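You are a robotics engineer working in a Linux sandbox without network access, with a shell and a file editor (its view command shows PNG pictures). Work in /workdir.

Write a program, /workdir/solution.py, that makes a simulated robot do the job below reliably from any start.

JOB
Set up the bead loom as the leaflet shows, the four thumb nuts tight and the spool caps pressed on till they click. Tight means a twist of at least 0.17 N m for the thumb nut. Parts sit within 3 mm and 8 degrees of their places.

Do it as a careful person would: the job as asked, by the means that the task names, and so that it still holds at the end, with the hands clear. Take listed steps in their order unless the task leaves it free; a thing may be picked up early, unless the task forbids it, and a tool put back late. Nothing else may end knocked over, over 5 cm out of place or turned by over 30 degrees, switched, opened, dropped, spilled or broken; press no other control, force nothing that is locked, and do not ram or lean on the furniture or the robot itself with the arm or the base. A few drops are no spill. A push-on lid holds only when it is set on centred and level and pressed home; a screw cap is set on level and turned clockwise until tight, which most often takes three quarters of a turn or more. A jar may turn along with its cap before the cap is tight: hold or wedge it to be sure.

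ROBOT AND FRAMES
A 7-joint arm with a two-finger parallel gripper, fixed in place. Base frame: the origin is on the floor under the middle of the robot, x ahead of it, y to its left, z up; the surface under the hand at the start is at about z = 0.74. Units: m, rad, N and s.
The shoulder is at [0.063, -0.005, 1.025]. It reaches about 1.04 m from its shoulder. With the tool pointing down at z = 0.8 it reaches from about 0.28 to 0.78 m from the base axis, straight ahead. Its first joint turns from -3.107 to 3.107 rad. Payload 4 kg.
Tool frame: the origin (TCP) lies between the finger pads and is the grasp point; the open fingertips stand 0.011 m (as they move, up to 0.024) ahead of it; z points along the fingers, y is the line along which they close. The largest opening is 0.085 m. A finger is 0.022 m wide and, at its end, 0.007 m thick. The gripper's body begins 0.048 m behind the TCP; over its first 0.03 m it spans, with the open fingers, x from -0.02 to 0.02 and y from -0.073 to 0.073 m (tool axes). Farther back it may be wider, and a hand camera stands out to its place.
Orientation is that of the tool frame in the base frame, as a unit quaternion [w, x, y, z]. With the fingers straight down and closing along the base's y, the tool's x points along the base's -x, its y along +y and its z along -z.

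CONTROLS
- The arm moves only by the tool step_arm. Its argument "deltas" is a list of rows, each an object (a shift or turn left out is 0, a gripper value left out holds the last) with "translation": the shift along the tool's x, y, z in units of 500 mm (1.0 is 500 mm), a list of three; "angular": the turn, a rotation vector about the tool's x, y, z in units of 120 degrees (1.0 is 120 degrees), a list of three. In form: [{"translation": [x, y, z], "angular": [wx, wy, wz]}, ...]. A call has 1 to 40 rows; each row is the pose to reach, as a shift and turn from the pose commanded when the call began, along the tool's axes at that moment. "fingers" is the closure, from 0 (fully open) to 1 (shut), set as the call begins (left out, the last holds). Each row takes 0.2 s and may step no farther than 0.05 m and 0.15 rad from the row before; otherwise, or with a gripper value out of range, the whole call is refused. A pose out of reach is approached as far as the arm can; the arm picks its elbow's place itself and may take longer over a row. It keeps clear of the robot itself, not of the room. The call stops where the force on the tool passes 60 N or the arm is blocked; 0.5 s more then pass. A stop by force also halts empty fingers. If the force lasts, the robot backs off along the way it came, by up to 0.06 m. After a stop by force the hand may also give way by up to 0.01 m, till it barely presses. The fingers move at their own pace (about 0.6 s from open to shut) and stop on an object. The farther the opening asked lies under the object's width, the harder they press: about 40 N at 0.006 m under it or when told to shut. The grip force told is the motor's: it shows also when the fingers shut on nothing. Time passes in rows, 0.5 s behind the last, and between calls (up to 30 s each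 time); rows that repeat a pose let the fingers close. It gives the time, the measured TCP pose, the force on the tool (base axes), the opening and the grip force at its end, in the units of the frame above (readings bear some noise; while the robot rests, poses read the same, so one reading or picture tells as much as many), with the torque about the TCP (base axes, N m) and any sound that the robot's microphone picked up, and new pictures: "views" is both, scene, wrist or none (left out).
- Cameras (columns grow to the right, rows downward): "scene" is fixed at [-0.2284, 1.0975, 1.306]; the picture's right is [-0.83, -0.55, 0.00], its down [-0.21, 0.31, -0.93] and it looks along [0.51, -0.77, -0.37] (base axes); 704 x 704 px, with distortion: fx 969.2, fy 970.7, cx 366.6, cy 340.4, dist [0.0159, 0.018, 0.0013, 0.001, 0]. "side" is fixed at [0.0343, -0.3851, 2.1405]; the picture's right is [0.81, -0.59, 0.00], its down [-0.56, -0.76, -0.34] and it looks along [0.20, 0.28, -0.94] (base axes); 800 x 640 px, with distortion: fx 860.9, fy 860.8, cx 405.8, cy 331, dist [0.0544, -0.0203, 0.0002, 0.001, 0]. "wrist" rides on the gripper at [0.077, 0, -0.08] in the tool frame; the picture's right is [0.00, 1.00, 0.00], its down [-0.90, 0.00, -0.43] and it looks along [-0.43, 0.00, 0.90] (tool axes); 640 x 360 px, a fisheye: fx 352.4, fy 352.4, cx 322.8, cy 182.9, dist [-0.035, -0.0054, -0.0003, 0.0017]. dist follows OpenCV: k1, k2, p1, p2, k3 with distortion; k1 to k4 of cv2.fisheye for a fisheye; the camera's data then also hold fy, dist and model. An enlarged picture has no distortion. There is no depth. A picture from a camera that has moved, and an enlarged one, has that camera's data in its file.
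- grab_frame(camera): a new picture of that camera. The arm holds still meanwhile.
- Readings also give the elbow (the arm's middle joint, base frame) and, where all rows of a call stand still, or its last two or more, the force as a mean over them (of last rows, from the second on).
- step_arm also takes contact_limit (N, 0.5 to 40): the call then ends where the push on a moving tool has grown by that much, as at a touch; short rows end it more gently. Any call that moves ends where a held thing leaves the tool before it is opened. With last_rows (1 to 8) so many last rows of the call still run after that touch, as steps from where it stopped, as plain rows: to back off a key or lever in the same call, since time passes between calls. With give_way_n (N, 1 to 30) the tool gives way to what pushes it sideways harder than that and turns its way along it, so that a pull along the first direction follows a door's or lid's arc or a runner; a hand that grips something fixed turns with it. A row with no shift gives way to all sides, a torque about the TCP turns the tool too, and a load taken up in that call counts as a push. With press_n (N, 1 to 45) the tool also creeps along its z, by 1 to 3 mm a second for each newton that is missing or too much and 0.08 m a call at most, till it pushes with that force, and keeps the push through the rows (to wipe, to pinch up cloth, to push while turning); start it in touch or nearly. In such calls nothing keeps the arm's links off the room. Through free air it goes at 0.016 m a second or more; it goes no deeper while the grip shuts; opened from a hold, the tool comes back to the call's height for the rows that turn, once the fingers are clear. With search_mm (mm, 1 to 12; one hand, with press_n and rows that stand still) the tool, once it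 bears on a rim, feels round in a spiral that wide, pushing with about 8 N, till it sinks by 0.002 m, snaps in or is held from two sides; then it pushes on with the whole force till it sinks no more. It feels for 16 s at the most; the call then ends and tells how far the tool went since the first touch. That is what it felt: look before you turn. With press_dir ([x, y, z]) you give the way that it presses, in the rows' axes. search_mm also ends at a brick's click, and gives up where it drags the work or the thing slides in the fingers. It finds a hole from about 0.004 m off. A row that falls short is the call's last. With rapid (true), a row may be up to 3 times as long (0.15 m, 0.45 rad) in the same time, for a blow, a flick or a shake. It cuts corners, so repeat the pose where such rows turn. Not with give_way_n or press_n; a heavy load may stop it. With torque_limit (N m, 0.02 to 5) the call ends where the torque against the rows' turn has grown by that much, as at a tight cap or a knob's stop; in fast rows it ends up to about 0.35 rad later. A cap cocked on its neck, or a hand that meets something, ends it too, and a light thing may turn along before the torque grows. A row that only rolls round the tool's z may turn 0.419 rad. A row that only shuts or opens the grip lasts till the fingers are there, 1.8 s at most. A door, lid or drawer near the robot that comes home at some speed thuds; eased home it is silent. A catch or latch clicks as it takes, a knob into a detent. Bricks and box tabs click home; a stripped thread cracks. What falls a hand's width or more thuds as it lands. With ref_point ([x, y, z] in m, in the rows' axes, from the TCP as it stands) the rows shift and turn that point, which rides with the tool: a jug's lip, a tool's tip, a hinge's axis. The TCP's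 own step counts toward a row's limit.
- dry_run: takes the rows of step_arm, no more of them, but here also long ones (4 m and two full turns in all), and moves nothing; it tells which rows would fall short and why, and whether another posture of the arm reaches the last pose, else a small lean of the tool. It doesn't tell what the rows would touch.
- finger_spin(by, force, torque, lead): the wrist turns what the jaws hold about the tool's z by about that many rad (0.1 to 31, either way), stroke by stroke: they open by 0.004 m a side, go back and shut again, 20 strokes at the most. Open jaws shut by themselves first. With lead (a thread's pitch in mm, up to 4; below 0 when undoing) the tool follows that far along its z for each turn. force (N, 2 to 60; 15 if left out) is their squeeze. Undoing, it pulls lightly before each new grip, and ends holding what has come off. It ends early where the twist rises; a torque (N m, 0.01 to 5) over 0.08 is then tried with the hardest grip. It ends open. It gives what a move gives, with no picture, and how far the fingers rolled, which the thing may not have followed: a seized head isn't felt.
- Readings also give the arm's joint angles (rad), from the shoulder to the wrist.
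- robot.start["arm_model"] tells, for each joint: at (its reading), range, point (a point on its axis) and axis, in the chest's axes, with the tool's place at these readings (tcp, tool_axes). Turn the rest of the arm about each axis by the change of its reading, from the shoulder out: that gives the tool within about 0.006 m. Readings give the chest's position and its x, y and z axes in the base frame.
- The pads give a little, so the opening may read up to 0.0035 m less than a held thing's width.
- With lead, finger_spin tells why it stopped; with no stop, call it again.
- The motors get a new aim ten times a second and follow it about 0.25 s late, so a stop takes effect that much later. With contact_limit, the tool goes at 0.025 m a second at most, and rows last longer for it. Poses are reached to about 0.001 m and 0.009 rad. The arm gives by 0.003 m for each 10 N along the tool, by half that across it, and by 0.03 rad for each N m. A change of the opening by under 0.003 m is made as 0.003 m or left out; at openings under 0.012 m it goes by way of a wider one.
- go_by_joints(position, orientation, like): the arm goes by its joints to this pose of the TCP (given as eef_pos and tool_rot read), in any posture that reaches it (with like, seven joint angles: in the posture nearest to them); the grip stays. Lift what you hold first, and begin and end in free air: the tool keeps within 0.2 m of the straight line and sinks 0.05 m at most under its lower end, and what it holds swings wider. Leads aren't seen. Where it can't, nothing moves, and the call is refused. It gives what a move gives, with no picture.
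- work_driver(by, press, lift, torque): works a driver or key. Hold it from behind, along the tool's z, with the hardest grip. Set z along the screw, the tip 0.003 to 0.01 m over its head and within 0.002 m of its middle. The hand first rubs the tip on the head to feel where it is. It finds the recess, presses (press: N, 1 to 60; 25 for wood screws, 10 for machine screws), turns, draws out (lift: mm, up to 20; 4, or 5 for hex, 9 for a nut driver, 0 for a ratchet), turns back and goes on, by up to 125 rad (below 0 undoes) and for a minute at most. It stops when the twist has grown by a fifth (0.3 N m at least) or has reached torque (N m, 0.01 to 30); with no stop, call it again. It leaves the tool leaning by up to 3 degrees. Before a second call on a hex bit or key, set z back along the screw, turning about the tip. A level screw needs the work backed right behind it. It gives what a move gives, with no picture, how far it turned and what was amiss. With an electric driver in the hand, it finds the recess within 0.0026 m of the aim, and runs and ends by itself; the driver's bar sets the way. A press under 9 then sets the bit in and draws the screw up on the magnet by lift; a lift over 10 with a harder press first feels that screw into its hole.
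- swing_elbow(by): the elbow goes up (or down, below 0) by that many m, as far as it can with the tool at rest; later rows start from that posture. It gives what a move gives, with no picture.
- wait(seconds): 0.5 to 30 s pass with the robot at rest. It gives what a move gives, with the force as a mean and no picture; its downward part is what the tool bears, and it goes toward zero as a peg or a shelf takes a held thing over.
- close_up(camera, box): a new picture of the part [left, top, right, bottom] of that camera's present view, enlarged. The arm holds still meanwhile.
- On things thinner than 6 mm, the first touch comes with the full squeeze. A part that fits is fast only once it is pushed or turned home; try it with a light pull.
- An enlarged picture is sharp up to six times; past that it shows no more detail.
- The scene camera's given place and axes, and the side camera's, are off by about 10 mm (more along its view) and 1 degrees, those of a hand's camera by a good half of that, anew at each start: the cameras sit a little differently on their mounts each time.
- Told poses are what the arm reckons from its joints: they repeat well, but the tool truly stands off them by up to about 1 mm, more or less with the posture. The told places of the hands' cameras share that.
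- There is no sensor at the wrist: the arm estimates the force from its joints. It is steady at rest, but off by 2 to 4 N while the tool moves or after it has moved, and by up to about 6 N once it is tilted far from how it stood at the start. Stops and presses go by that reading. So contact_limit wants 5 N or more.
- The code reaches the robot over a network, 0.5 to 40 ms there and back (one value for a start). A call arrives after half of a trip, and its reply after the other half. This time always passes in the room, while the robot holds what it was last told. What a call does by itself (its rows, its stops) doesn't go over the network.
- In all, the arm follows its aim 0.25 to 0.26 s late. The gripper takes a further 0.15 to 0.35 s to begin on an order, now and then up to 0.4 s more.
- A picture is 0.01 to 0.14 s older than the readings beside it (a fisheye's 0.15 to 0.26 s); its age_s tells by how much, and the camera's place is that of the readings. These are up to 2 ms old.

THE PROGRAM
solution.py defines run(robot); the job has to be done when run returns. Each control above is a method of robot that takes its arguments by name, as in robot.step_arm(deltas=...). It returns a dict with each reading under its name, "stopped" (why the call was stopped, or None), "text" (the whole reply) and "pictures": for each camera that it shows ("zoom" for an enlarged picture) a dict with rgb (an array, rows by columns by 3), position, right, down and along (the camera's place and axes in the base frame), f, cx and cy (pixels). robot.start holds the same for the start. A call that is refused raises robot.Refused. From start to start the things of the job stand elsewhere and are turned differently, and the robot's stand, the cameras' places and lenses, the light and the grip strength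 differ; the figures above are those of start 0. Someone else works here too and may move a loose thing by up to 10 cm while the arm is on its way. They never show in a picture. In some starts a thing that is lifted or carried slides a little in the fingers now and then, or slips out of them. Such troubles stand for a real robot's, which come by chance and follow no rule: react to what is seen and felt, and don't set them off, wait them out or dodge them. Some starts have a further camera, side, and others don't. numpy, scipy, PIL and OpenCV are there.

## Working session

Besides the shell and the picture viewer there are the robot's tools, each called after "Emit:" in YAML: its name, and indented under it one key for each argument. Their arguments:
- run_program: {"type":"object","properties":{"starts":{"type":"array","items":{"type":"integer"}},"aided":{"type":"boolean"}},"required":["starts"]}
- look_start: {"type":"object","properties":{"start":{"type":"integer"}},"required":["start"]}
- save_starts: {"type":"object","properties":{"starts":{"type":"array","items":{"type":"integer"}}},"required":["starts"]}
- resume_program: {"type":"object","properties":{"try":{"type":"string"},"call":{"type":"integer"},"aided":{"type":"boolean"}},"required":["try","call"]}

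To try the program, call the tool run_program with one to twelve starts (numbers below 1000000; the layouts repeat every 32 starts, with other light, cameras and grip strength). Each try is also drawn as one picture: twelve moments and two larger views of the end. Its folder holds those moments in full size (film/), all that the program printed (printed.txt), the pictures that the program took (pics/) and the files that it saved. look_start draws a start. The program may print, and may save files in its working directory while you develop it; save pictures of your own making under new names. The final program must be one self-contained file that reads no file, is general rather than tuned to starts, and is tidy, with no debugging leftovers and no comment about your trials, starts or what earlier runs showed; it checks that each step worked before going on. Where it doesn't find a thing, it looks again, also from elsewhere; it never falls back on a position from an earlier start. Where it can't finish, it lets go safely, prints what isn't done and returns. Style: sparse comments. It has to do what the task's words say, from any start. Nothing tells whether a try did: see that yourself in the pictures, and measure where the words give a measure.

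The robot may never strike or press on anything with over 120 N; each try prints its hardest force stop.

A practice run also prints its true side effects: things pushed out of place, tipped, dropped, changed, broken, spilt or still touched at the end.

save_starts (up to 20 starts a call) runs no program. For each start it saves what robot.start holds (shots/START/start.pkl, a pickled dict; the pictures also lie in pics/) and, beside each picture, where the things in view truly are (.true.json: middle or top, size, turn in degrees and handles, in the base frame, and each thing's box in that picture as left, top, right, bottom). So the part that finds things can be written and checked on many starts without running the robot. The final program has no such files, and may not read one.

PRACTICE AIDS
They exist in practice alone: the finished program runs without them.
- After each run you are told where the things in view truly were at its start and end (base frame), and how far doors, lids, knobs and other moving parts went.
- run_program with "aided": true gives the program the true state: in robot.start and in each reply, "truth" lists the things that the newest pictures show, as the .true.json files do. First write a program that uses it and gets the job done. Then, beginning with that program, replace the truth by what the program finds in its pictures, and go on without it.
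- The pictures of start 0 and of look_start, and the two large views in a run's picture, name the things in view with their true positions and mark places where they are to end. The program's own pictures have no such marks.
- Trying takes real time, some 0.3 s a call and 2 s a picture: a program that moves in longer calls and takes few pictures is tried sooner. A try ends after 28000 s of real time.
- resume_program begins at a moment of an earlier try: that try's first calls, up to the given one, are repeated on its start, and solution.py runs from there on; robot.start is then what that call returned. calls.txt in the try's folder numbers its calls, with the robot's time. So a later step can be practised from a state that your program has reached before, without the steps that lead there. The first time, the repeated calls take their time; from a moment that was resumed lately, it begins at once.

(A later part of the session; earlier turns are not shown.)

```bash
cd /workdir; ls; cat build.sh; wc -l src/*
```

```text
build.sh
dev
pics
runs
shots
solution.py
src
start0
#!/bin/bash
# build.sh [extra dev files...] -> solution.py
cd /workdir
cat src/*.py "$@" > solution.py
python3 -c "import ast;ast.parse(open('solution.py').read())" && wc -l solution.py
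   114 src/10_geom.py
   151 src/20_shape.py
   149 src/25_models.py
   193 src/30_view.py
   421 src/35_scene.py
   106 src/37_hunt.py
   303 src/40_arm.py
    67 src/50_space.py
   349 src/55_plan.py
   611 src/60_job.py
  2464 total
```

```bash
cd /workdir; cat src/10_geom.py src/20_shape.py src/25_models.py
```

```text
"""Sets up the bead loom: finds the parts with the hand camera, stands them up where needed and fits them."""
import copy
import functools
import itertools

import cv2
import numpy as np
from scipy import ndimage
from scipy.spatial.transform import Rotation

MM = 1e-3
DEG = np.pi / 180
EX, EY, EZ = np.eye(3)


# ---------------------------------------------------------------- geometry

def turn(vector):
    return cv2.Rodrigues(np.asarray(vector, float))[0]


def turn_of(rot):
    return Rotation.from_matrix(rot).as_rotvec()


def frame(place=(0, 0, 0), rot=None):
    pose = np.eye(4)
    pose[:3, 3] = place
    if rot is not None:
        pose[:3, :3] = rot
    return pose


def frames(places, rots):
    poses = np.tile(np.eye(4), (len(places), 1, 1))
    poses[:, :3, :3], poses[:, :3, 3] = rots, places
    return poses


def turns(axis, angles):
    return Rotation.from_rotvec(np.asarray(angles)[:, None] * axis).as_matrix()


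def spins(angles, axis=EZ):
    return frames(np.zeros((len(angles), 3)), turns(axis, angles))


def inv(pose):
    return frame(-pose[:3, :3].T @ pose[:3, 3], pose[:3, :3].T)


def apply(pose, points):
    return np.asarray(points) @ pose[:3, :3].T + pose[:3, 3]


def shifted(pose, shift):
    return frame(pose[:3, 3] + shift, pose[:3, :3])


def nudged(pose, twist):
    return frame(pose[:3, 3] + twist[:3], turn(twist[3:]) @ pose[:3, :3])


def twist_between(start, end):
    return np.r_[end[:3, 3] - start[:3, 3], turn_of(end[:3, :3] @ start[:3, :3].T)]


def dot(a, b):
    return np.einsum('...i,...i->...', a, b)


def norm(v):
    return np.sqrt(dot(v, v))


def unit(v):
    return v / np.maximum(norm(v), 1e-12)[..., None]


def angle(a, b):
    return np.arccos(np.clip(unit(np.asarray(a, float)) @ unit(np.asarray(b, float)), -1, 1))


def wrap(a):
    return (a + np.pi) % (2 * np.pi) - np.pi


def swing(a, b):
    """The shortest turn that takes direction a to direction b."""
    axis = np.cross(a, b)
    if norm(axis) < 1e-9:
        axis = np.cross(a, EX if abs(a[0]) < 0.9 else EY)
    return turn(unit(axis) * angle(a, b))


def spread(low, high, step):
    """Middles of equal pieces of about that length."""
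    count = max(1, int(round(abs(high - low) / step)))
    return low + (high - low) * (np.arange(count) + 0.5) / count


def span(low, high, step):
    return np.linspace(low, high, max(2, int(np.ceil(abs(high - low) / step)) + 1))


def resampled(rows, times, count):
    """The chain of rows, cut anew into that many steps of equal time."""
    ticks = np.linspace(0, times[-1], count + 1)
    return np.stack([np.interp(ticks, times, column) for column in np.transpose(rows)], -1)


def thinned(rows, count):
    """That many of the rows, evenly spread."""
    return rows[np.argsort(np.arange(len(rows)) * 0.618034 % 1)[:count]]


# ---------------------------------------------------------------- models of the things

# Modes of each colour: lightness, red over green and green over blue (logs, against the table), then their spreads.
TINTS = {
    'plain': [(-0.1, 0.0, 0.0, 0.36, 0.03, 0.035), (0.2, 0.02, 0.03, 0.2, 0.03, 0.04), (-0.4, 0.04, 0.05, 0.25, 0.035, 0.04)],
    'wood': [(0.05, 0.185, 0.26, 0.2, 0.04, 0.06), (-0.5, 0.21, 0.28, 0.28, 0.05, 0.07), (0.3, 0.11, 0.25, 0.12, 0.05, 0.06)],
    'walnut': [(-0.4, 0.22, 0.11, 0.22, 0.07, 0.06), (-0.9, 0.2, 0.12, 0.24, 0.07, 0.07)],
    'brass': [(-0.38, 0.19, 0.57, 0.28, 0.05, 0.14), (0.3, 0.08, 0.45, 0.22, 0.09, 0.2), (0.9, 0.0, 0.0, 0.1, 0.1, 0.1)],
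    'yellow': [(-0.2, 0.23, 0.92, 0.32, 0.06, 0.26)],
    'teal': [(-0.15, -0.6, -0.06, 0.35, 0.3, 0.06), (0.9, 0.0, 0.0, 0.1, 0.1, 0.1)],
    'red': [(-0.2, 0.52, -0.06, 0.35, 0.25, 0.06), (-0.6, 1.05, 0.0, 0.4, 0.25, 0.12), (0.9, 0.0, 0.0, 0.1, 0.1, 0.1)],
    'cloth': [(-0.3, -0.48, -0.42, 0.4, 0.14, 0.12)],
    'black': [(-1.55, 0.03, -0.04, 0.28, 0.07, 0.11)],
    'pale': [(0.05, -0.02, -0.03, 0.42, 0.06, 0.07), (0.9, 0.0, 0.0, 0.1, 0.1, 0.1)],
    'any': []}
COLOURS = list(TINTS)


class Shape:
    """A rigid thing, given in mm: edge samples to fit, surface samples with a colour, and solids that hide."""

    def __init__(self, step, inner_weight=0.35):
        self.step, self.inner_weight = step, inner_weight
        self.edge_rows, self.face_rows, self.boxes, self.drums = [], [], [], []

    def add_edge(self, points, tangent, side_a, side_b, radius, weight):
        columns = [np.broadcast_to(c, points.shape) for c in (points * MM, tangent, side_a, side_b)]
        self.edge_rows.append(np.hstack(columns + [np.tile([radius * MM, weight], (len(points), 1))]))

    def add_face(self, points, normal, area, colour):
        extra = np.tile([area * MM ** 2, COLOURS.index(colour)], (len(points), 1))
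        self.face_rows.append(np.hstack([points * MM, np.broadcast_to(normal, points.shape), extra]))

    def line(self, a, b, side_a, side_b, rounding=0.0, weight=1.0):
        a, b = np.array(a, float), np.array(b, float)
        share = spread(0, 1, self.step / norm(b - a))[:, None]
        points = a + (b - a) * share - rounding * (np.array(side_a) + side_b)
        self.add_edge(points, unit(b - a), side_a, side_b, rounding, weight)

    def spokes(self, radius, step):
        theta = spread(0, 2 * np.pi, min(step / radius, 0.55))
        return np.stack([np.cos(theta), np.sin(theta), 0 * theta], 1)

    def ring(self, radius, z, side_a=(0, 1), side_b=(0, 1), at=(0, 0), weight=1.0):
        out = self.spokes(radius, self.step)
        sides = [out * r + EZ * h for r, h in (side_a, side_b)]
        self.add_edge(out * radius + [*at, z], np.cross(EZ, out), *sides, 0, weight)

    def lathe(self, profile, colours, at=(0, 0), weights=None):
        """A turned body from its profile of (radius, z), listed from the bottom up."""
        profile = np.array(profile, float)
        normals = unit(np.diff(profile, axis=0))[:, ::-1] * [1, -1]
        for k in range(1, len(profile) - 1):
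            if weights is None or weights[k - 1]:
                self.ring(*profile[k], normals[k - 1], normals[k], at, 1.0 if weights is None else weights[k - 1])
        for (r0, z0), (r1, z1), normal, colour in zip(profile, profile[1:], normals, colours):
            if r0 == r1 and z1 > z0:
                axis = np.array([[*at, z] for z in spread(z0, z1, self.step)])
                for side in (-1, 1):
                    self.add_edge(axis, EZ, 0 * EZ, 0 * EZ, side * r0, 1.0)
                self.drums.append(np.array([*at, r0, z0, z1]) * MM)
            length = np.hypot(r1 - r0, z1 - z0)
            shares = spread(0, 1, 1.5 * self.step / length)
            for share in shares:
                r, z = r0 + (r1 - r0) * share, z0 + (z1 - z0) * share
                out = self.spokes(r, 1.5 * self.step)
                area = 2 * np.pi * r * length / len(shares) / len(out)
                self.add_face(out * r + [*at, z], out * normal[0] + EZ * normal[1], area, colour)

    def block(self, low, high, colour, without=()):
        low, high = np.array(low, float), np.array(high, float)
        self.boxes.append(np.array([low, high]) * MM)
        for axis, side in itertools.product(range(3), (-1, 1)):
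            if (axis, side) not in without:
                ticks = [spread(a, b, 1.5 * self.step) for a, b in zip(low, high)]
                ticks[axis] = [high[axis] if side > 0 else low[axis]]
                points = np.array(list(itertools.product(*ticks)))
                area = np.prod(np.delete(high - low, axis)) / len(points)
                self.add_face(points, np.eye(3)[axis] * side, area, colour)

    def prism(self, outline, half, rounding):
        """The edges of an anticlockwise outline in (x, z) that is drawn out along y."""
        corners = np.array([[x, 0, z] for x, z in outline], float)
        normals = unit(np.cross(EY, np.roll(corners, -1, 0) - corners))
        for k, a in enumerate(corners):
            b = corners[(k + 1) % len(corners)]
            for side in (-EY, EY):
                self.line(a + side * half, b + side * half, normals[k], side, rounding)
            convex = np.cross(normals[k], normals[k - 1])[1] > 0
            self.line(a - EY * half, a + EY * half, normals[k - 1], normals[k], rounding * convex, 1.0 if convex else 0.3)

    def done(self):
        self.edge = np.vstack(self.edge_rows)
        self.face = np.vstack(self.face_rows)
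        self.hulls = [np.array(list(itertools.product(*box.T))) for box in self.boxes]
        self.hulls += [np.vstack([self.spokes(1, 0.4) * r + [x, y, z] for z in heights]) for x, y, r, *heights in self.drums]
        every = np.vstack(self.hulls + [self.face[:, :3]])
        self.low, self.high, self.radius = every.min(0), every.max(0), norm(every).max()
        rims = self.edge[self.edge[:, 6:9].any(1)]
        self.rims = thinned(rims[:, :3] + rims[:, 12:13] * (rims[:, 6:9] + rims[:, 9:12]), 160)
        self.patches = thinned(self.face, 400).copy()
        self.patches[:, 6] *= len(self.face) / len(self.patches)
        return self

    def holds(self, points, grow=0.0):
        inside = np.zeros(points.shape[:-1], bool)
        for low, high in self.boxes:
            inside |= ((points > low - grow) & (points < high + grow)).all(-1)
        for x, y, r, z0, z1 in self.drums:
            inside |= (norm(points[..., :2] - [x, y]) < r + grow) & (points[..., 2] > z0 - grow) & (points[..., 2] < z1 + grow)
        return inside

    def hides(self, eye, points, grow):
        """Which points lie behind the solids, as seen from the eye (all in the shape's frame)."""
        rays = np.ascontiguousarray((points - eye).T)
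        rays[np.abs(rays) < 1e-9] = 1e-9
        hidden = np.zeros(len(points), bool)
        if self.boxes:
            low, high = np.array(self.boxes).swapaxes(0, 1) - eye
            a, b = (low - grow)[..., None] / rays, (high + grow)[..., None] / rays
            near, far = np.minimum(a, b).max(1), np.maximum(a, b).min(1)
            hidden |= ((near < far) & (near < 1) & (far > 0)).any(0)
        if self.drums:
            x, y, r, z0, z1 = np.array(self.drums).T[..., None]
            x, y, flat = eye[0] - x, eye[1] - y, rays[0] ** 2 + rays[1] ** 2
            middle = -(rays[0] * x + rays[1] * y) / flat
            half = np.sqrt(np.maximum(middle ** 2 - (x ** 2 + y ** 2 - (r + grow) ** 2) / flat, 0))
            a, b, inset = (z0 - eye[2]) / rays[2], (z1 - eye[2]) / rays[2], -grow / np.abs(rays[2])
            near = np.maximum(middle - half, np.minimum(a, b) + inset)
            far = np.minimum(middle + half, np.maximum(a, b) - inset)
            hidden |= ((near < far) & (near < 1) & (far > 0)).any(0)
        return hidden

    def outline(self, eye):
        """The edge samples that show from the eye: points, tangents, weights and their numbers."""
        point, tangent, side_a, side_b = (self.edge[:, k:k + 3] for k in (0, 3, 6, 9))
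        radius, weight = self.edge[:, 12], self.edge[:, 13]
        sight = unit(eye - point)
        shows_a, shows_b = dot(side_a, sight) > 0, dot(side_b, sight) > 0
        tube = ~side_a.any(1)
        across, outward = unit(np.cross(tangent, sight)), unit(side_a + side_b)
        across *= np.where(tube, 1, np.sign(dot(across, outward)))[:, None]
        inner = shows_a & shows_b
        point = point + radius[:, None] * np.where(inner[:, None], outward, across)
        weight = np.where(inner & (radius > 0), self.inner_weight, 1) * weight
        keep = np.flatnonzero(tube | shows_a | shows_b)
        keep = keep[~self.hides(eye, point[keep], -0.45 * MM)]
        return point[keep], tangent[keep], weight[keep], keep


# The bed's frame: on the table under its middle, x along it, the wells at -y.
BED_TOP, SLOT_FLOOR, WELL_FLOOR, ROD_TOP, PIN_TOP = 23.0, 19.0, 19.0, 102.0, 64.5
RODS = [(x, y) for x in (-115, 115) for y in (-50, 50)]
PINS = [(-36, 42), (36, 42)]
WELLS = [(-36, -36), (36, -36)]
MAT_LENGTH, MAT_WIDTHS, MAT_TOP = 300.0, (200.0, 210.0), 9.0
LEAFLET_WIDTH, LEAFLET_LENGTH, LEAFLET_LEAN = 422.0, 320.0, 35 * DEG


def mirrored(half):
    return half + [(r, -z) for r, z in half[::-1]]


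def bed_board(step, inner_weight):
    shape = Shape(step, inner_weight)
    shape.prism([(-170, 0), (170, 0), (170, BED_TOP), (-170, BED_TOP)], 75, 0.5)
    shape.block((-170, -75, 0), (170, 75, BED_TOP), 'wood')
    return shape


def bed_shape():
    shape = bed_board(3.0, 0.35)
    for x, y in RODS:
        slot = [(np.sign(x) * u, np.sign(y) * v, BED_TOP)
                for u, v in ((98.3, 41.3), (151.6, 41.3), (151.6, 58.6), (98.3, 58.6))]
        for k in range(4):
            shape.line(slot[k], slot[(k + 1) % 4], EZ, EZ)
    for places, top in ((RODS, ROD_TOP), (PINS, PIN_TOP)):
        for at in places:
            shape.lathe([(2.92, BED_TOP), (2.92, top - 1.2), (2.0, top), (0, top)], ['any'] * 3, at, [0.5, 1])
    for at in WELLS:
        shape.ring(19.9, BED_TOP, at=at)
    return shape.done()


def mat_shape(width):
    shape = Shape(5.0)
    x, y = MAT_LENGTH / 2, width / 2
    shape.prism([(-x, 0), (x, 0), (x, MAT_TOP - 1), (-x, MAT_TOP - 1)], y, 1.0)
    felt = [(u * (x - 4.8), v * (y - 4.8), MAT_TOP - 0.5) for u, v in ((-1, -1), (1, -1), (1, 1), (-1, 1))]
    for k in range(4):
        shape.line(felt[k], felt[(k + 1) % 4], EZ, EZ)
    shape.block((-x, -y, 0), (x, y, MAT_TOP - 1), 'any')
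    return shape.done()


def leaflet_shape():
    """The front board, standing on the y axis, before it is leant back."""
    shape = Shape(8.0)
    y = LEAFLET_WIDTH / 2
    shape.line((0, -y, 0), (0, y, 0), -EX, -EX)
    for side in (-y, y):
        shape.line((0, side, 0), (0, side, 0.7 * LEAFLET_LENGTH), -EX, -EX)
    shape.block((0, -y, 0), (3, y, LEAFLET_LENGTH), 'any')
    shape.done().hulls = [np.array(list(itertools.product([0], span(-y - 4, y + 4, 30), span(-4, LEAFLET_LENGTH, 30)))) * MM]
    return shape


def cheek_shape():
    shape = Shape(1.6)
    shape.prism([(-26, -30), (26, -30), (26, 30), (16.6, 30), (16.6, 14), (7.4, 14), (7.4, 30), (-26, 30)], 8, 0.6)
    shape.block((-26, -8, -30), (7.4, 8, 30), 'walnut', [(0, 1)])
    shape.block((16.6, -8, -30), (26, 8, 30), 'walnut', [(0, -1)])
    shape.block((7.4, -8, -30), (16.6, 8, 14), 'walnut', [(0, -1), (0, 1)])
    shape.boxes.append(np.array([(-26, -8, -30), (26, 8, 14)]) * MM)
    for side in (-1, 1):
        shape.ring(3.65, 30 * side, (0, side), (0, side), (-10, 0), 2.0)
    return shape.done()


def bridge_shape():
    shape = Shape(2.0)
    shape.prism([(-61, -6), (61, -6), (61, 6), (-61, 6)], 9, 0.3)
    shape.block((-61, -9, -6), (61, 9, 6), 'wood')
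    top = shape.face_rows[-1]
    top[(np.abs(top[:, 0]) < 32 * MM) & (np.abs(top[:, 1]) < 4 * MM), 7] = COLOURS.index('any')
    shape.block((-31, -2.5, 6), (31, 2.5, 8.5), 'any')
    shape.line((-31, 0, 10), (31, 0, 10), EZ, EZ, weight=0)
    for side in (-3.8, 3.8):
        shape.add_edge(spread(-31, 31, 2.0)[:, None] * EX + 6.2 * EZ, EX, 0 * EZ, 0 * EZ, side, 0.7)
    for x, side in itertools.product((-50, 50), (-1, 1)):
        shape.ring(3.65, 6 * side, (0, side), (0, side), (x, 0), 2.0)
    return shape.done()


def roller_shape():
    shape = Shape(1.8)
    half = [(0, -60), (3, -60), (4, -59), (4, -40), (9, -40), (11, -38), (11, -31.9), (11, -30.1)]
    colours = ['pale', 'pale', 'pale', 'wood', 'wood', 'wood', 'any']
    weights = [0.5, 0, 0.5, 1, 0.2, 1, 1]
    shape.lathe(mirrored(half), colours + ['wood'] + colours[::-1], weights=weights + weights[::-1])
    return shape.done()


def nut_shape():
    shape = Shape(1.2)
    shape.lathe([(0, -7), (3.3, -7), (4.3, -8), (9, -8), (9, -2), (11.5, -2), (12.9, -1), (12.9, 7), (11.5, 8),
                 (4.3, 8), (3.3, 7), (0, 7)], ['any', 'any'] + ['brass'] * 7 + ['any', 'any'],
                weights=[1, 0.5, 1, 0.3, 0.3, 1, 1, 0.5, 0.5, 1])
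    return shape.done()


def spool_shape(thread):
    shape = Shape(1.4)
    half = [(0, -15), (3.5, -15), (4.55, -16), (12.5, -16), (13, -15), (13, -13), (13.35, -12.9)]
    colours = ['any', 'wood', 'wood', 'wood', 'wood', 'any']
    weights = [1, 0.5, 1, 0.2, 0, 1]
    shape.lathe(mirrored(half), colours + [thread] + colours[::-1], weights=weights + weights[::-1])
    return shape.done()


def cap_shape():
    shape = Shape(1.0)
    shape.lathe([(0, -6), (3, -6), (4.2, -7), (8, -7), (8, 4.3), (6, 7), (0, 7)], ['any'] + ['yellow'] * 5,
                weights=[1.5, 0.7, 1, 0.4, 1])
    return shape.done()


def tin_shape(beads):
    shape = Shape(1.6)
    shape.lathe([(0, -11), (18, -11), (19.1, -9.8), (19.1, 3.9), (19.1, 8.7), (19.1, 9.8), (18.05, 11), (16, 11),
                 (0, 11)], ['pale', 'pale', 'pale', beads, 'pale', 'pale', 'pale', beads],
                weights=[0.3, 0.5, 1, 1, 0.3, 1, 1.5])
    return shape.done()


def finger_tip(opening):
    """How far (m) the fingertips stand ahead of the TCP: the fingers swing on links as they close."""
    return np.sqrt(0.0575 ** 2 - (0.037 - (0.085 - opening) / 2) ** 2) - 0.033


def hand_shape(opening):
    shape = Shape(2.0)
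    gap, tip = opening / 2 / MM, finger_tip(opening) / MM
    knuckle = 64 + 0.24 * gap
    for side in (-1, 1):
        for x, y0, y1, z0, z1 in ((11, gap, gap + 7, tip - 38, tip), (8, gap + 7, gap + 14, tip - 45, tip - 6),
                                  (14, gap, gap + 19, tip - 52, tip - 37), (14, gap + 14, gap + 33, tip - 62, tip - 42),
                                  (19, 6, gap + 16, -84, tip - 42), (11, gap + 14, knuckle, -94, tip - 60)):
            low, high = sorted((side * y0, side * y1))
            shape.boxes.append(np.array([(-x, low, z0), (x, high, z1)]) * MM)
        inner, outer = side * gap, side * (gap + 7)
        shape.line((11, inner, tip), (11, outer, tip), EX, EZ)
        shape.line((11, inner, tip - 12), (11, inner, tip), EX, -side * EY)
        shape.line((11, outer, tip - 6), (11, outer, tip), EX, side * EY)
    shape.boxes += [np.array(box) * MM for box in (((-20, -42, -102), (20, 42, -48)),)]
    shape.add_face(np.zeros((1, 3)), EZ, 0, 'any')
    return shape.done()
```

```bash
cd /workdir; cat src/30_view.py src/37_hunt.py
```

```text
# ---------------------------------------------------------------- pictures and fitting

PIXEL_SHIFT = -0.5
EDGE_LOGS = np.log(np.arange(256, dtype=np.float32) + 20)
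EDGE_CHANNELS = np.array([[0.33, 0.9, -0.4], [0.34, -0.9, -0.4], [0.33, 0.0, 0.8]], np.float32)
EDGE_FLOOR = 0.02


def told_camera(picture):
    rot = np.array([picture['right'], picture['down'], picture['along']], float).T
    return frame(picture['position'], Rotation.from_matrix(rot).as_matrix())


class View:
    """An enlarged picture of the hand camera. The rig holds the camera's correction, shared by all views."""

    def __init__(self, picture, rig):
        self.rig = rig
        self.told = told_camera(picture)
        self.f = picture['f']
        self.centre = np.array([picture['cx'], picture['cy']])
        self.rgb = picture['rgb']
        self.size = np.array(self.rgb.shape[1::-1])
        self.hand, self.load = None, []
        self.bins = self.ground = None

    @property
    def pose(self):
        return self.told @ self.rig.fix

    @property
    def tool(self):
        return self.pose @ inv(self.rig.eye)

    def project(self, points):
        local = apply(inv(self.pose), points)
        return self.f * local[..., :2] / np.maximum(local[..., 2:], 1e-4) + self.centre + PIXEL_SHIFT

    def inside(self, pixels, margin=0):
        off = np.abs(pixels - (self.size - 1) / 2) - (self.size - 1) / 2 + margin
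        return (off[..., 0] <= 0) & (off[..., 1] <= 0)

    def plane(self, grid, z):
        """The homography from a grid's (column, row) at that height to pixels."""
        lens = np.array([[self.f, 0, self.centre[0] + PIXEL_SHIFT], [0, self.f, self.centre[1] + PIXEL_SHIFT], [0, 0, 1]])
        return lens @ inv(self.pose)[:3] @ np.array([[0, CELL, grid[0]], [CELL, 0, grid[1]], [0, 0, z], [0, 0, 1]])

    def features(self, pixels, blur):
        """Blurred lightness and hue at the pixels."""
        box = np.array(cv2.boundingRect(pixels.reshape(-1, 2).astype(np.float32)))
        low = np.clip(box[:2] - 3 * blur, 0, self.size - 2).astype(int)
        high = np.clip(box[:2] + box[2:] + 3 * blur + 1, low + 2, self.size).astype(int)
        logs = cv2.LUT(self.rgb[low[1]:high[1], low[0]:high[0]], EDGE_LOGS)
        return sample(cv2.GaussianBlur(logs, (0, 0), blur), pixels - low) @ EDGE_CHANNELS

    def cover(self, shape, pose, ground, grow=0.0):
        for hull in shape.hulls:
            points = apply(pose, hull + grow * np.sign(hull - hull.mean(0)))
            points = points[apply(inv(self.pose), points)[:, 2] > 4 * MM]
            if len(points) > 2:
                cv2.fillConvexPoly(self.ground, cv2.convexHull(self.project(points).round().astype(np.int32)), ground)

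    def hidden(self, points, others):
        eye = self.pose[:3, 3]
        hidden, sights = np.zeros(len(points), bool), unit(points[::4] - eye)
        carried = [(shape, self.tool @ pose) for shape, pose in [(self.hand, np.eye(4))] + self.load]
        for shape, pose in list(others) + carried:
            if (norm(np.cross(sights, pose[:3, 3] - eye)) < shape.radius + MM).any():
                back = inv(pose)
                hidden |= shape.hides(apply(back, eye), apply(back, points), 0.8 * MM)
        return hidden


def sample(image, pixels):
    pixels = np.asarray(pixels, np.float32)
    flat = pixels.reshape(-1, 2)
    width = 1024
    padded = np.zeros(((len(flat) // width + 1) * width, 2), np.float32)
    padded[:len(flat)] = flat
    values = cv2.remap(image, padded.reshape(-1, width, 2), None, cv2.INTER_LINEAR, borderMode=cv2.BORDER_REPLICATE)
    return values.reshape(len(padded), -1)[:len(flat)].reshape(pixels.shape[:-1] + image.shape[2:])


def match_edges(view, shape, pose, reach, others=()):
    """For each edge sample in sight, how far off (m) the picture's nearest clear edge lies."""
    camera = view.pose
    local, tangents, weights, numbers = shape.outline(apply(inv(pose), camera[:3, 3]))
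    points = apply(pose, local)
    pixels = view.project(points)
    keep = np.flatnonzero(view.inside(pixels, 4))
    keep = keep[~view.hidden(points[keep], others)]
    if len(keep) < 6:
        return None
    points, pixels = points[keep], pixels[keep]
    along = view.project(points + 1e-4 * tangents[keep] @ pose[:3, :3].T) - pixels
    seen = apply(inv(camera), points)
    scale = view.f / seen[:, 2]
    weights = weights[keep] * np.minimum(1, 1.3 * norm(along) / (1e-4 * scale))
    along = unit(along)
    normals = along[:, ::-1] * [1, -1]
    reach_px = max(reach * np.median(scale), 1.2)
    pitch = max(0.7, reach_px / 5)
    least = 1.0 if view.f < 1500 else 1.5
    blur = min((b for b in (1.0, 1.5, 2.5, 4.0, 7.0) if b >= least), key=lambda b: abs(b - 0.8 * pitch))
    steps = np.arange(-11, 12) * pitch
    probe = pixels[:, None] + steps[None, :, None] * normals[:, None]
    left, right = view.features(np.array([probe + s * 1.2 * blur * along[:, None] for s in (-1, 1)]), blur)
    values = left + right
    slope = norm(values[:, 2:] - values[:, :-2]) * blur / (4 * pitch)
    slope = np.maximum(slope - 0.3 * norm(left - right)[:, 1:-1], 0)
    middle = slope[:, 1:-1]
    peaks = (middle >= slope[:, :-2]) & (middle > slope[:, 2:])
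    clear = middle ** 2 / (middle ** 2 + EDGE_FLOOR ** 2)
    merit = peaks * clear * middle ** 0.3 * np.exp(-0.5 * (steps[2:-2] / reach_px) ** 2)
    best, rows = merit.argmax(1), np.arange(len(keep))
    a, b, c = (slope[rows, best + k] for k in range(3))
    offsets = steps[best + 2] + pitch * np.clip(0.5 * (a - c) / np.minimum(a - 2 * b + c, -1e-9), -1, 1)
    pull = np.c_[normals, -(normals * seen[:, :2]).sum(1) / seen[:, 2]]
    return dict(points=points, seen=seen, pull=pull, offsets=offsets / scale, weights=weights, numbers=numbers[keep],
                clear=(peaks * clear)[rows, best], pixel=1 / np.median(scale), pixels=pixels, normals=normals)


def pose_rows(match, view, pose):
    pull = match['pull'] @ view.pose[:3, :3].T
    return np.c_[pull, np.cross(match['points'] - pose[:3, 3], pull)]


def trust(match, reach):
    width = max(0.5 * reach, 0.6 * match['pixel'])
    fits = 1 / (1 + (match['offsets'] / width) ** 2) ** 2
    return match['weights'] * match['clear'] * fits / (3 * width) ** 2


def looseness(shift, rot, axes=np.eye(3)):
    """Weights of a prior, from its spreads along and about the given axes."""
    weights = np.zeros((6, 6))
    weights[:3, :3] = axes @ np.diag(1 / np.broadcast_to(shift, 3) ** 2) @ axes.T
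    weights[3:, 3:] = axes @ np.diag(1 / np.broadcast_to(rot, 3) ** 2) @ axes.T
    return weights


def fit(shape, pose, views, reaches, prior, others=(), anchor=None):
    """Moves the pose till the shape's edges lie on those of the pictures."""
    anchor = pose if anchor is None else anchor
    for reach in reaches:
        normal, pushed = prior.copy(), prior @ twist_between(pose, anchor)
        for view in views:
            match = match_edges(view, shape, pose, reach * MM, others)
            if match is not None:
                rows = pose_rows(match, view, pose)
                weighted = rows.T * trust(match, reach * MM)
                normal += weighted @ rows
                pushed += weighted @ match['offsets']
        pose = nudged(pose, np.linalg.solve(normal, pushed))
    return pose


def edge_support(shape, pose, views, others=(), within=0.35 * MM):
    """The share of the edges in sight that the pictures bear out, and their length."""
    found = total = 0.0
    for view in views:
        match = match_edges(view, shape, pose, 1.5 * within, others)
        if match is not None:
            width = max(within, 0.9 * match['pixel'])
            found += (match['weights'] * match['clear'] * np.exp(-0.5 * (match['offsets'] / width) ** 2)).sum()
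            total += match['weights'].sum()
    return found / max(total, 1e-9), total * shape.step * MM


def calibrate(shape, pose, views, reaches, prior):
    """Fits the pose of a large thing and the camera's correction together."""
    rig, anchor = views[0].rig, pose
    for reach in reaches:
        normal = np.zeros((12, 12))
        normal[:6, :6], normal[6:, 6:] = prior, looseness(8 * MM, 0.8 * DEG)
        pushed = normal @ np.r_[twist_between(pose, anchor), twist_between(rig.fix, np.eye(4))]
        for view in views:
            match = match_edges(view, shape, pose, reach * MM)
            if match is None:
                continue
            camera_rows = -np.c_[match['pull'], np.cross(match['seen'], match['pull'])]
            rows = np.c_[pose_rows(match, view, pose), camera_rows]
            weighted = rows.T * trust(match, reach * MM)
            own, push = weighted @ rows, weighted @ match['offsets']
            # Each view may be off a little by itself, as the arm's own reckoning is.
            gain = own[:, 6:] @ np.linalg.inv(own[6:, 6:] + looseness(0.25 * MM, 0.0005))
            normal += own - gain @ own[6:]
            pushed += push - gain @ push[6:]
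        step = np.linalg.solve(normal, pushed)
        pose, rig.fix = nudged(pose, step[:6]), rig.fix @ frame(step[6:9], turn(step[9:]))
    return pose


# ---------------------------------------------------------------- finding a fallen part by its edges

WAYS, MARGIN = 8, 160
NEARBY = np.array(list(itertools.product(np.arange(-27, 28, 3), np.arange(-27, 28, 3), np.arange(-18, 70, 5)))) * MM


def way_of(directions):
    return np.rint(np.arctan2(directions[..., 1], directions[..., 0]) * WAYS / np.pi).astype(int) % WAYS


def slopes(image, blur):
    image = cv2.GaussianBlur(image, (0, 0), blur)
    return np.stack([cv2.Sobel(image, cv2.CV_32F, *order) / 8 for order in ((1, 0), (0, 1))], -1)


def strange_edges(view, solids):
    """For each pixel on a sharp edge that no known thing explains, the way that the edge runs; else -1."""
    channels = cv2.LUT(view.rgb, EDGE_LOGS) @ EDGE_CHANNELS
    fine, coarse = (slopes(channels, blur) for blur in (1.1, 3.0))
    sharpness = (norm(fine) - 1.15 * norm(coarse)).max(-1).clip(0)
    across = unit(np.take_along_axis(fine, norm(fine).argmax(-1)[..., None, None], 2)[:, :, 0])
    dx, dy = (np.int16(across[..., k] * sharpness * 4000) for k in (0, 1))
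    edges = cv2.Canny(dx, dy, 24, 48, L2gradient=True) * (view.ground > UNSEEN)
    for shape, pose in solids:
        match = match_edges(view, shape, pose, MM, [solid for solid in solids if solid[1] is not pose])
        for pixel, normal in zip(match['pixels'], match['normals']) if match else []:
            half = normal[::-1] * [1, -1] * shape.step * MM / match['pixel'] / 2
            cv2.line(edges, *(np.rint(pixel + side * half).astype(int).tolist() for side in (-1, 1)), 0, 4)
    return np.where(edges > 0, way_of(across[..., ::-1] * [1, -1]), -1).astype(np.int8)


def nearness(view, ways, reach):
    """For each way and each second pixel, how near (in a byte) an edge of that way lies. Hidden places get a little."""
    maps = []
    for way in range(WAYS):
        exact, loose = (cv2.distanceTransform(np.uint8(~edges), cv2.DIST_L2, 3)[::2, ::2] / reach
                        for edges in (ways == way, (ways >= 0) & ((ways - way + 1) % WAYS < 3)))
        maps.append(np.where(view.ground[::2, ::2] > UNSEEN, 0.4 * np.exp(-0.5 * exact ** 2) + 0.6 * np.exp(-0.5 * loose ** 2), 0.25))
    maps = np.array(maps) - 0.4 * np.mean(maps, 0) + 0.1
    return np.pad(np.uint8(np.clip(200 * maps, 0, 255)), [(0, 0)] + [(MARGIN, MARGIN)] * 2, constant_values=50)


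def tumbles(kind, random):
    """Random attitudes: those that the kind can rest in, level or leaning."""
    count = 350 if kind.turned else 1200
    rests = random.choice([attitude @ flip[:3, :3] for attitude in kind.attitudes for flip in kind.flips], count)
    leans = random.normal(size=(count, 3)) * [1, 1, 0] * random.choice([0, 10 * DEG, 25 * DEG, 25 * DEG], (count, 1))
    return turns(leans, np.ones(count)) @ turns(EZ, random.uniform(0, 2 * np.pi, count)) @ rests


def rough_poses(kind, near, edges, random):
    """Poses round a place, the likeliest first."""
    shape, places, tables = kind.shape, near + NEARBY, {}
    for view, ways in edges.items():
        table = nearness(view, ways, 2.2 * MM * view.f / norm(view.pose[:3, 3] - near))
        tables[view] = table, np.rint((view.project(places) - view.project(near)) / 2).astype(np.int32) @ np.int32([1, table.shape[2]])
    found = []
    for rot in tumbles(kind, random):
        pose, merits = frame(near, rot), 0
        for view, (table, shifts) in tables.items():
            points, tangents, weights, _ = shape.outline(apply(inv(pose), view.pose[:3, 3]))
            some = np.searchsorted(np.cumsum(weights), spread(0, weights.sum(), weights.sum() / 36))
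            pixels, ahead = (view.project(apply(pose, points[some] + step * tangents[some])) for step in (0, MM))
            columns, rows = np.rint(pixels / 2 + MARGIN).astype(int).T
            index = np.ravel_multi_index((way_of(ahead - pixels), rows, columns), table.shape, mode='clip').astype(np.int32)
            merits = merits + table.take(index[:, None] + shifts, mode='clip').sum(0, dtype=np.int32)
        found.append((merits.max(), frame(places[merits.argmax()], rot)))
    return [pose for _, pose in sorted(found, key=lambda pair: -pair[0])]


def hunt(scene, kind, views, without=None):
    """A part of that kind in any attitude, also where it has the colour of the ground; or None."""
    known = [thing for thing in scene.things if thing is not without]
    scene.read(views, known)
    edges = {view: strange_edges(view, scene.solids(without=without)) for view in views}
    density = overhead(views, 30, lambda view: cv2.blur(np.float32((edges[view] >= 0) & (view.ground != RIM)), (9, 9)), 6)
    width, _, length = np.sort(kind.shape.high - kind.shape.low) / MM
    matches = search_map(np.sqrt(density * (scene.cloth == 0)), [(*about(length, width + 8), 1)], np.arange(0, np.pi, 12 * DEG))
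    found = []
    for seed, _ in peaks(*matches, 8, 0.035, 0.3 * matches[0].max()):
        near = seed[:3, 3] + 25 * MM * EZ
        close, others = views_of(near, views, 8), scene.solids(near, without)
        if len(close) < 2:
            continue
        poses = rough_poses(kind, near, {view: edges[view] for view in close}, scene.random)[:16]
        poses = [fit(kind.shape, pose, close, [4, 3, 2, 1.5, 1], looseness(5 * MM, 0.3), others) for pose in poses]
        things = sorted((scene.weighed(kind, pose, close, others) for pose in poses), key=lambda thing: -thing.support)
        things = [better for thing in things[:3] for better in scene.refined(kind, thing.pose, False, close, others)]
        found += [thing for thing in things if thing.support > LEAST_SUPPORT and scene.vetted(thing, views)
                  and share_inside(thing, BED_SHAPE, scene.bed) < 0.15 and not any(overlap(thing, other) for other in known)]
        if any(thing.support > GOOD_SUPPORT for thing in found):
            break
    return max(found, key=lambda thing: thing.merit, default=None)


def hunt_parts(scene, views):
    """Hunts for the parts that were found without much support, and for those that are missing."""
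    for k, thing in enumerate(scene.loose):
        rival = thing.support < FAIR_SUPPORT and hunt(scene, thing.kind, views, thing)
        if rival and rival.support > thing.support + 0.08:
            scene.loose[k] = rival
    for kind in KINDS:
        while scene.missing(kind) and (thing := hunt(scene, kind, views)):
            scene.loose.append(thing)
```

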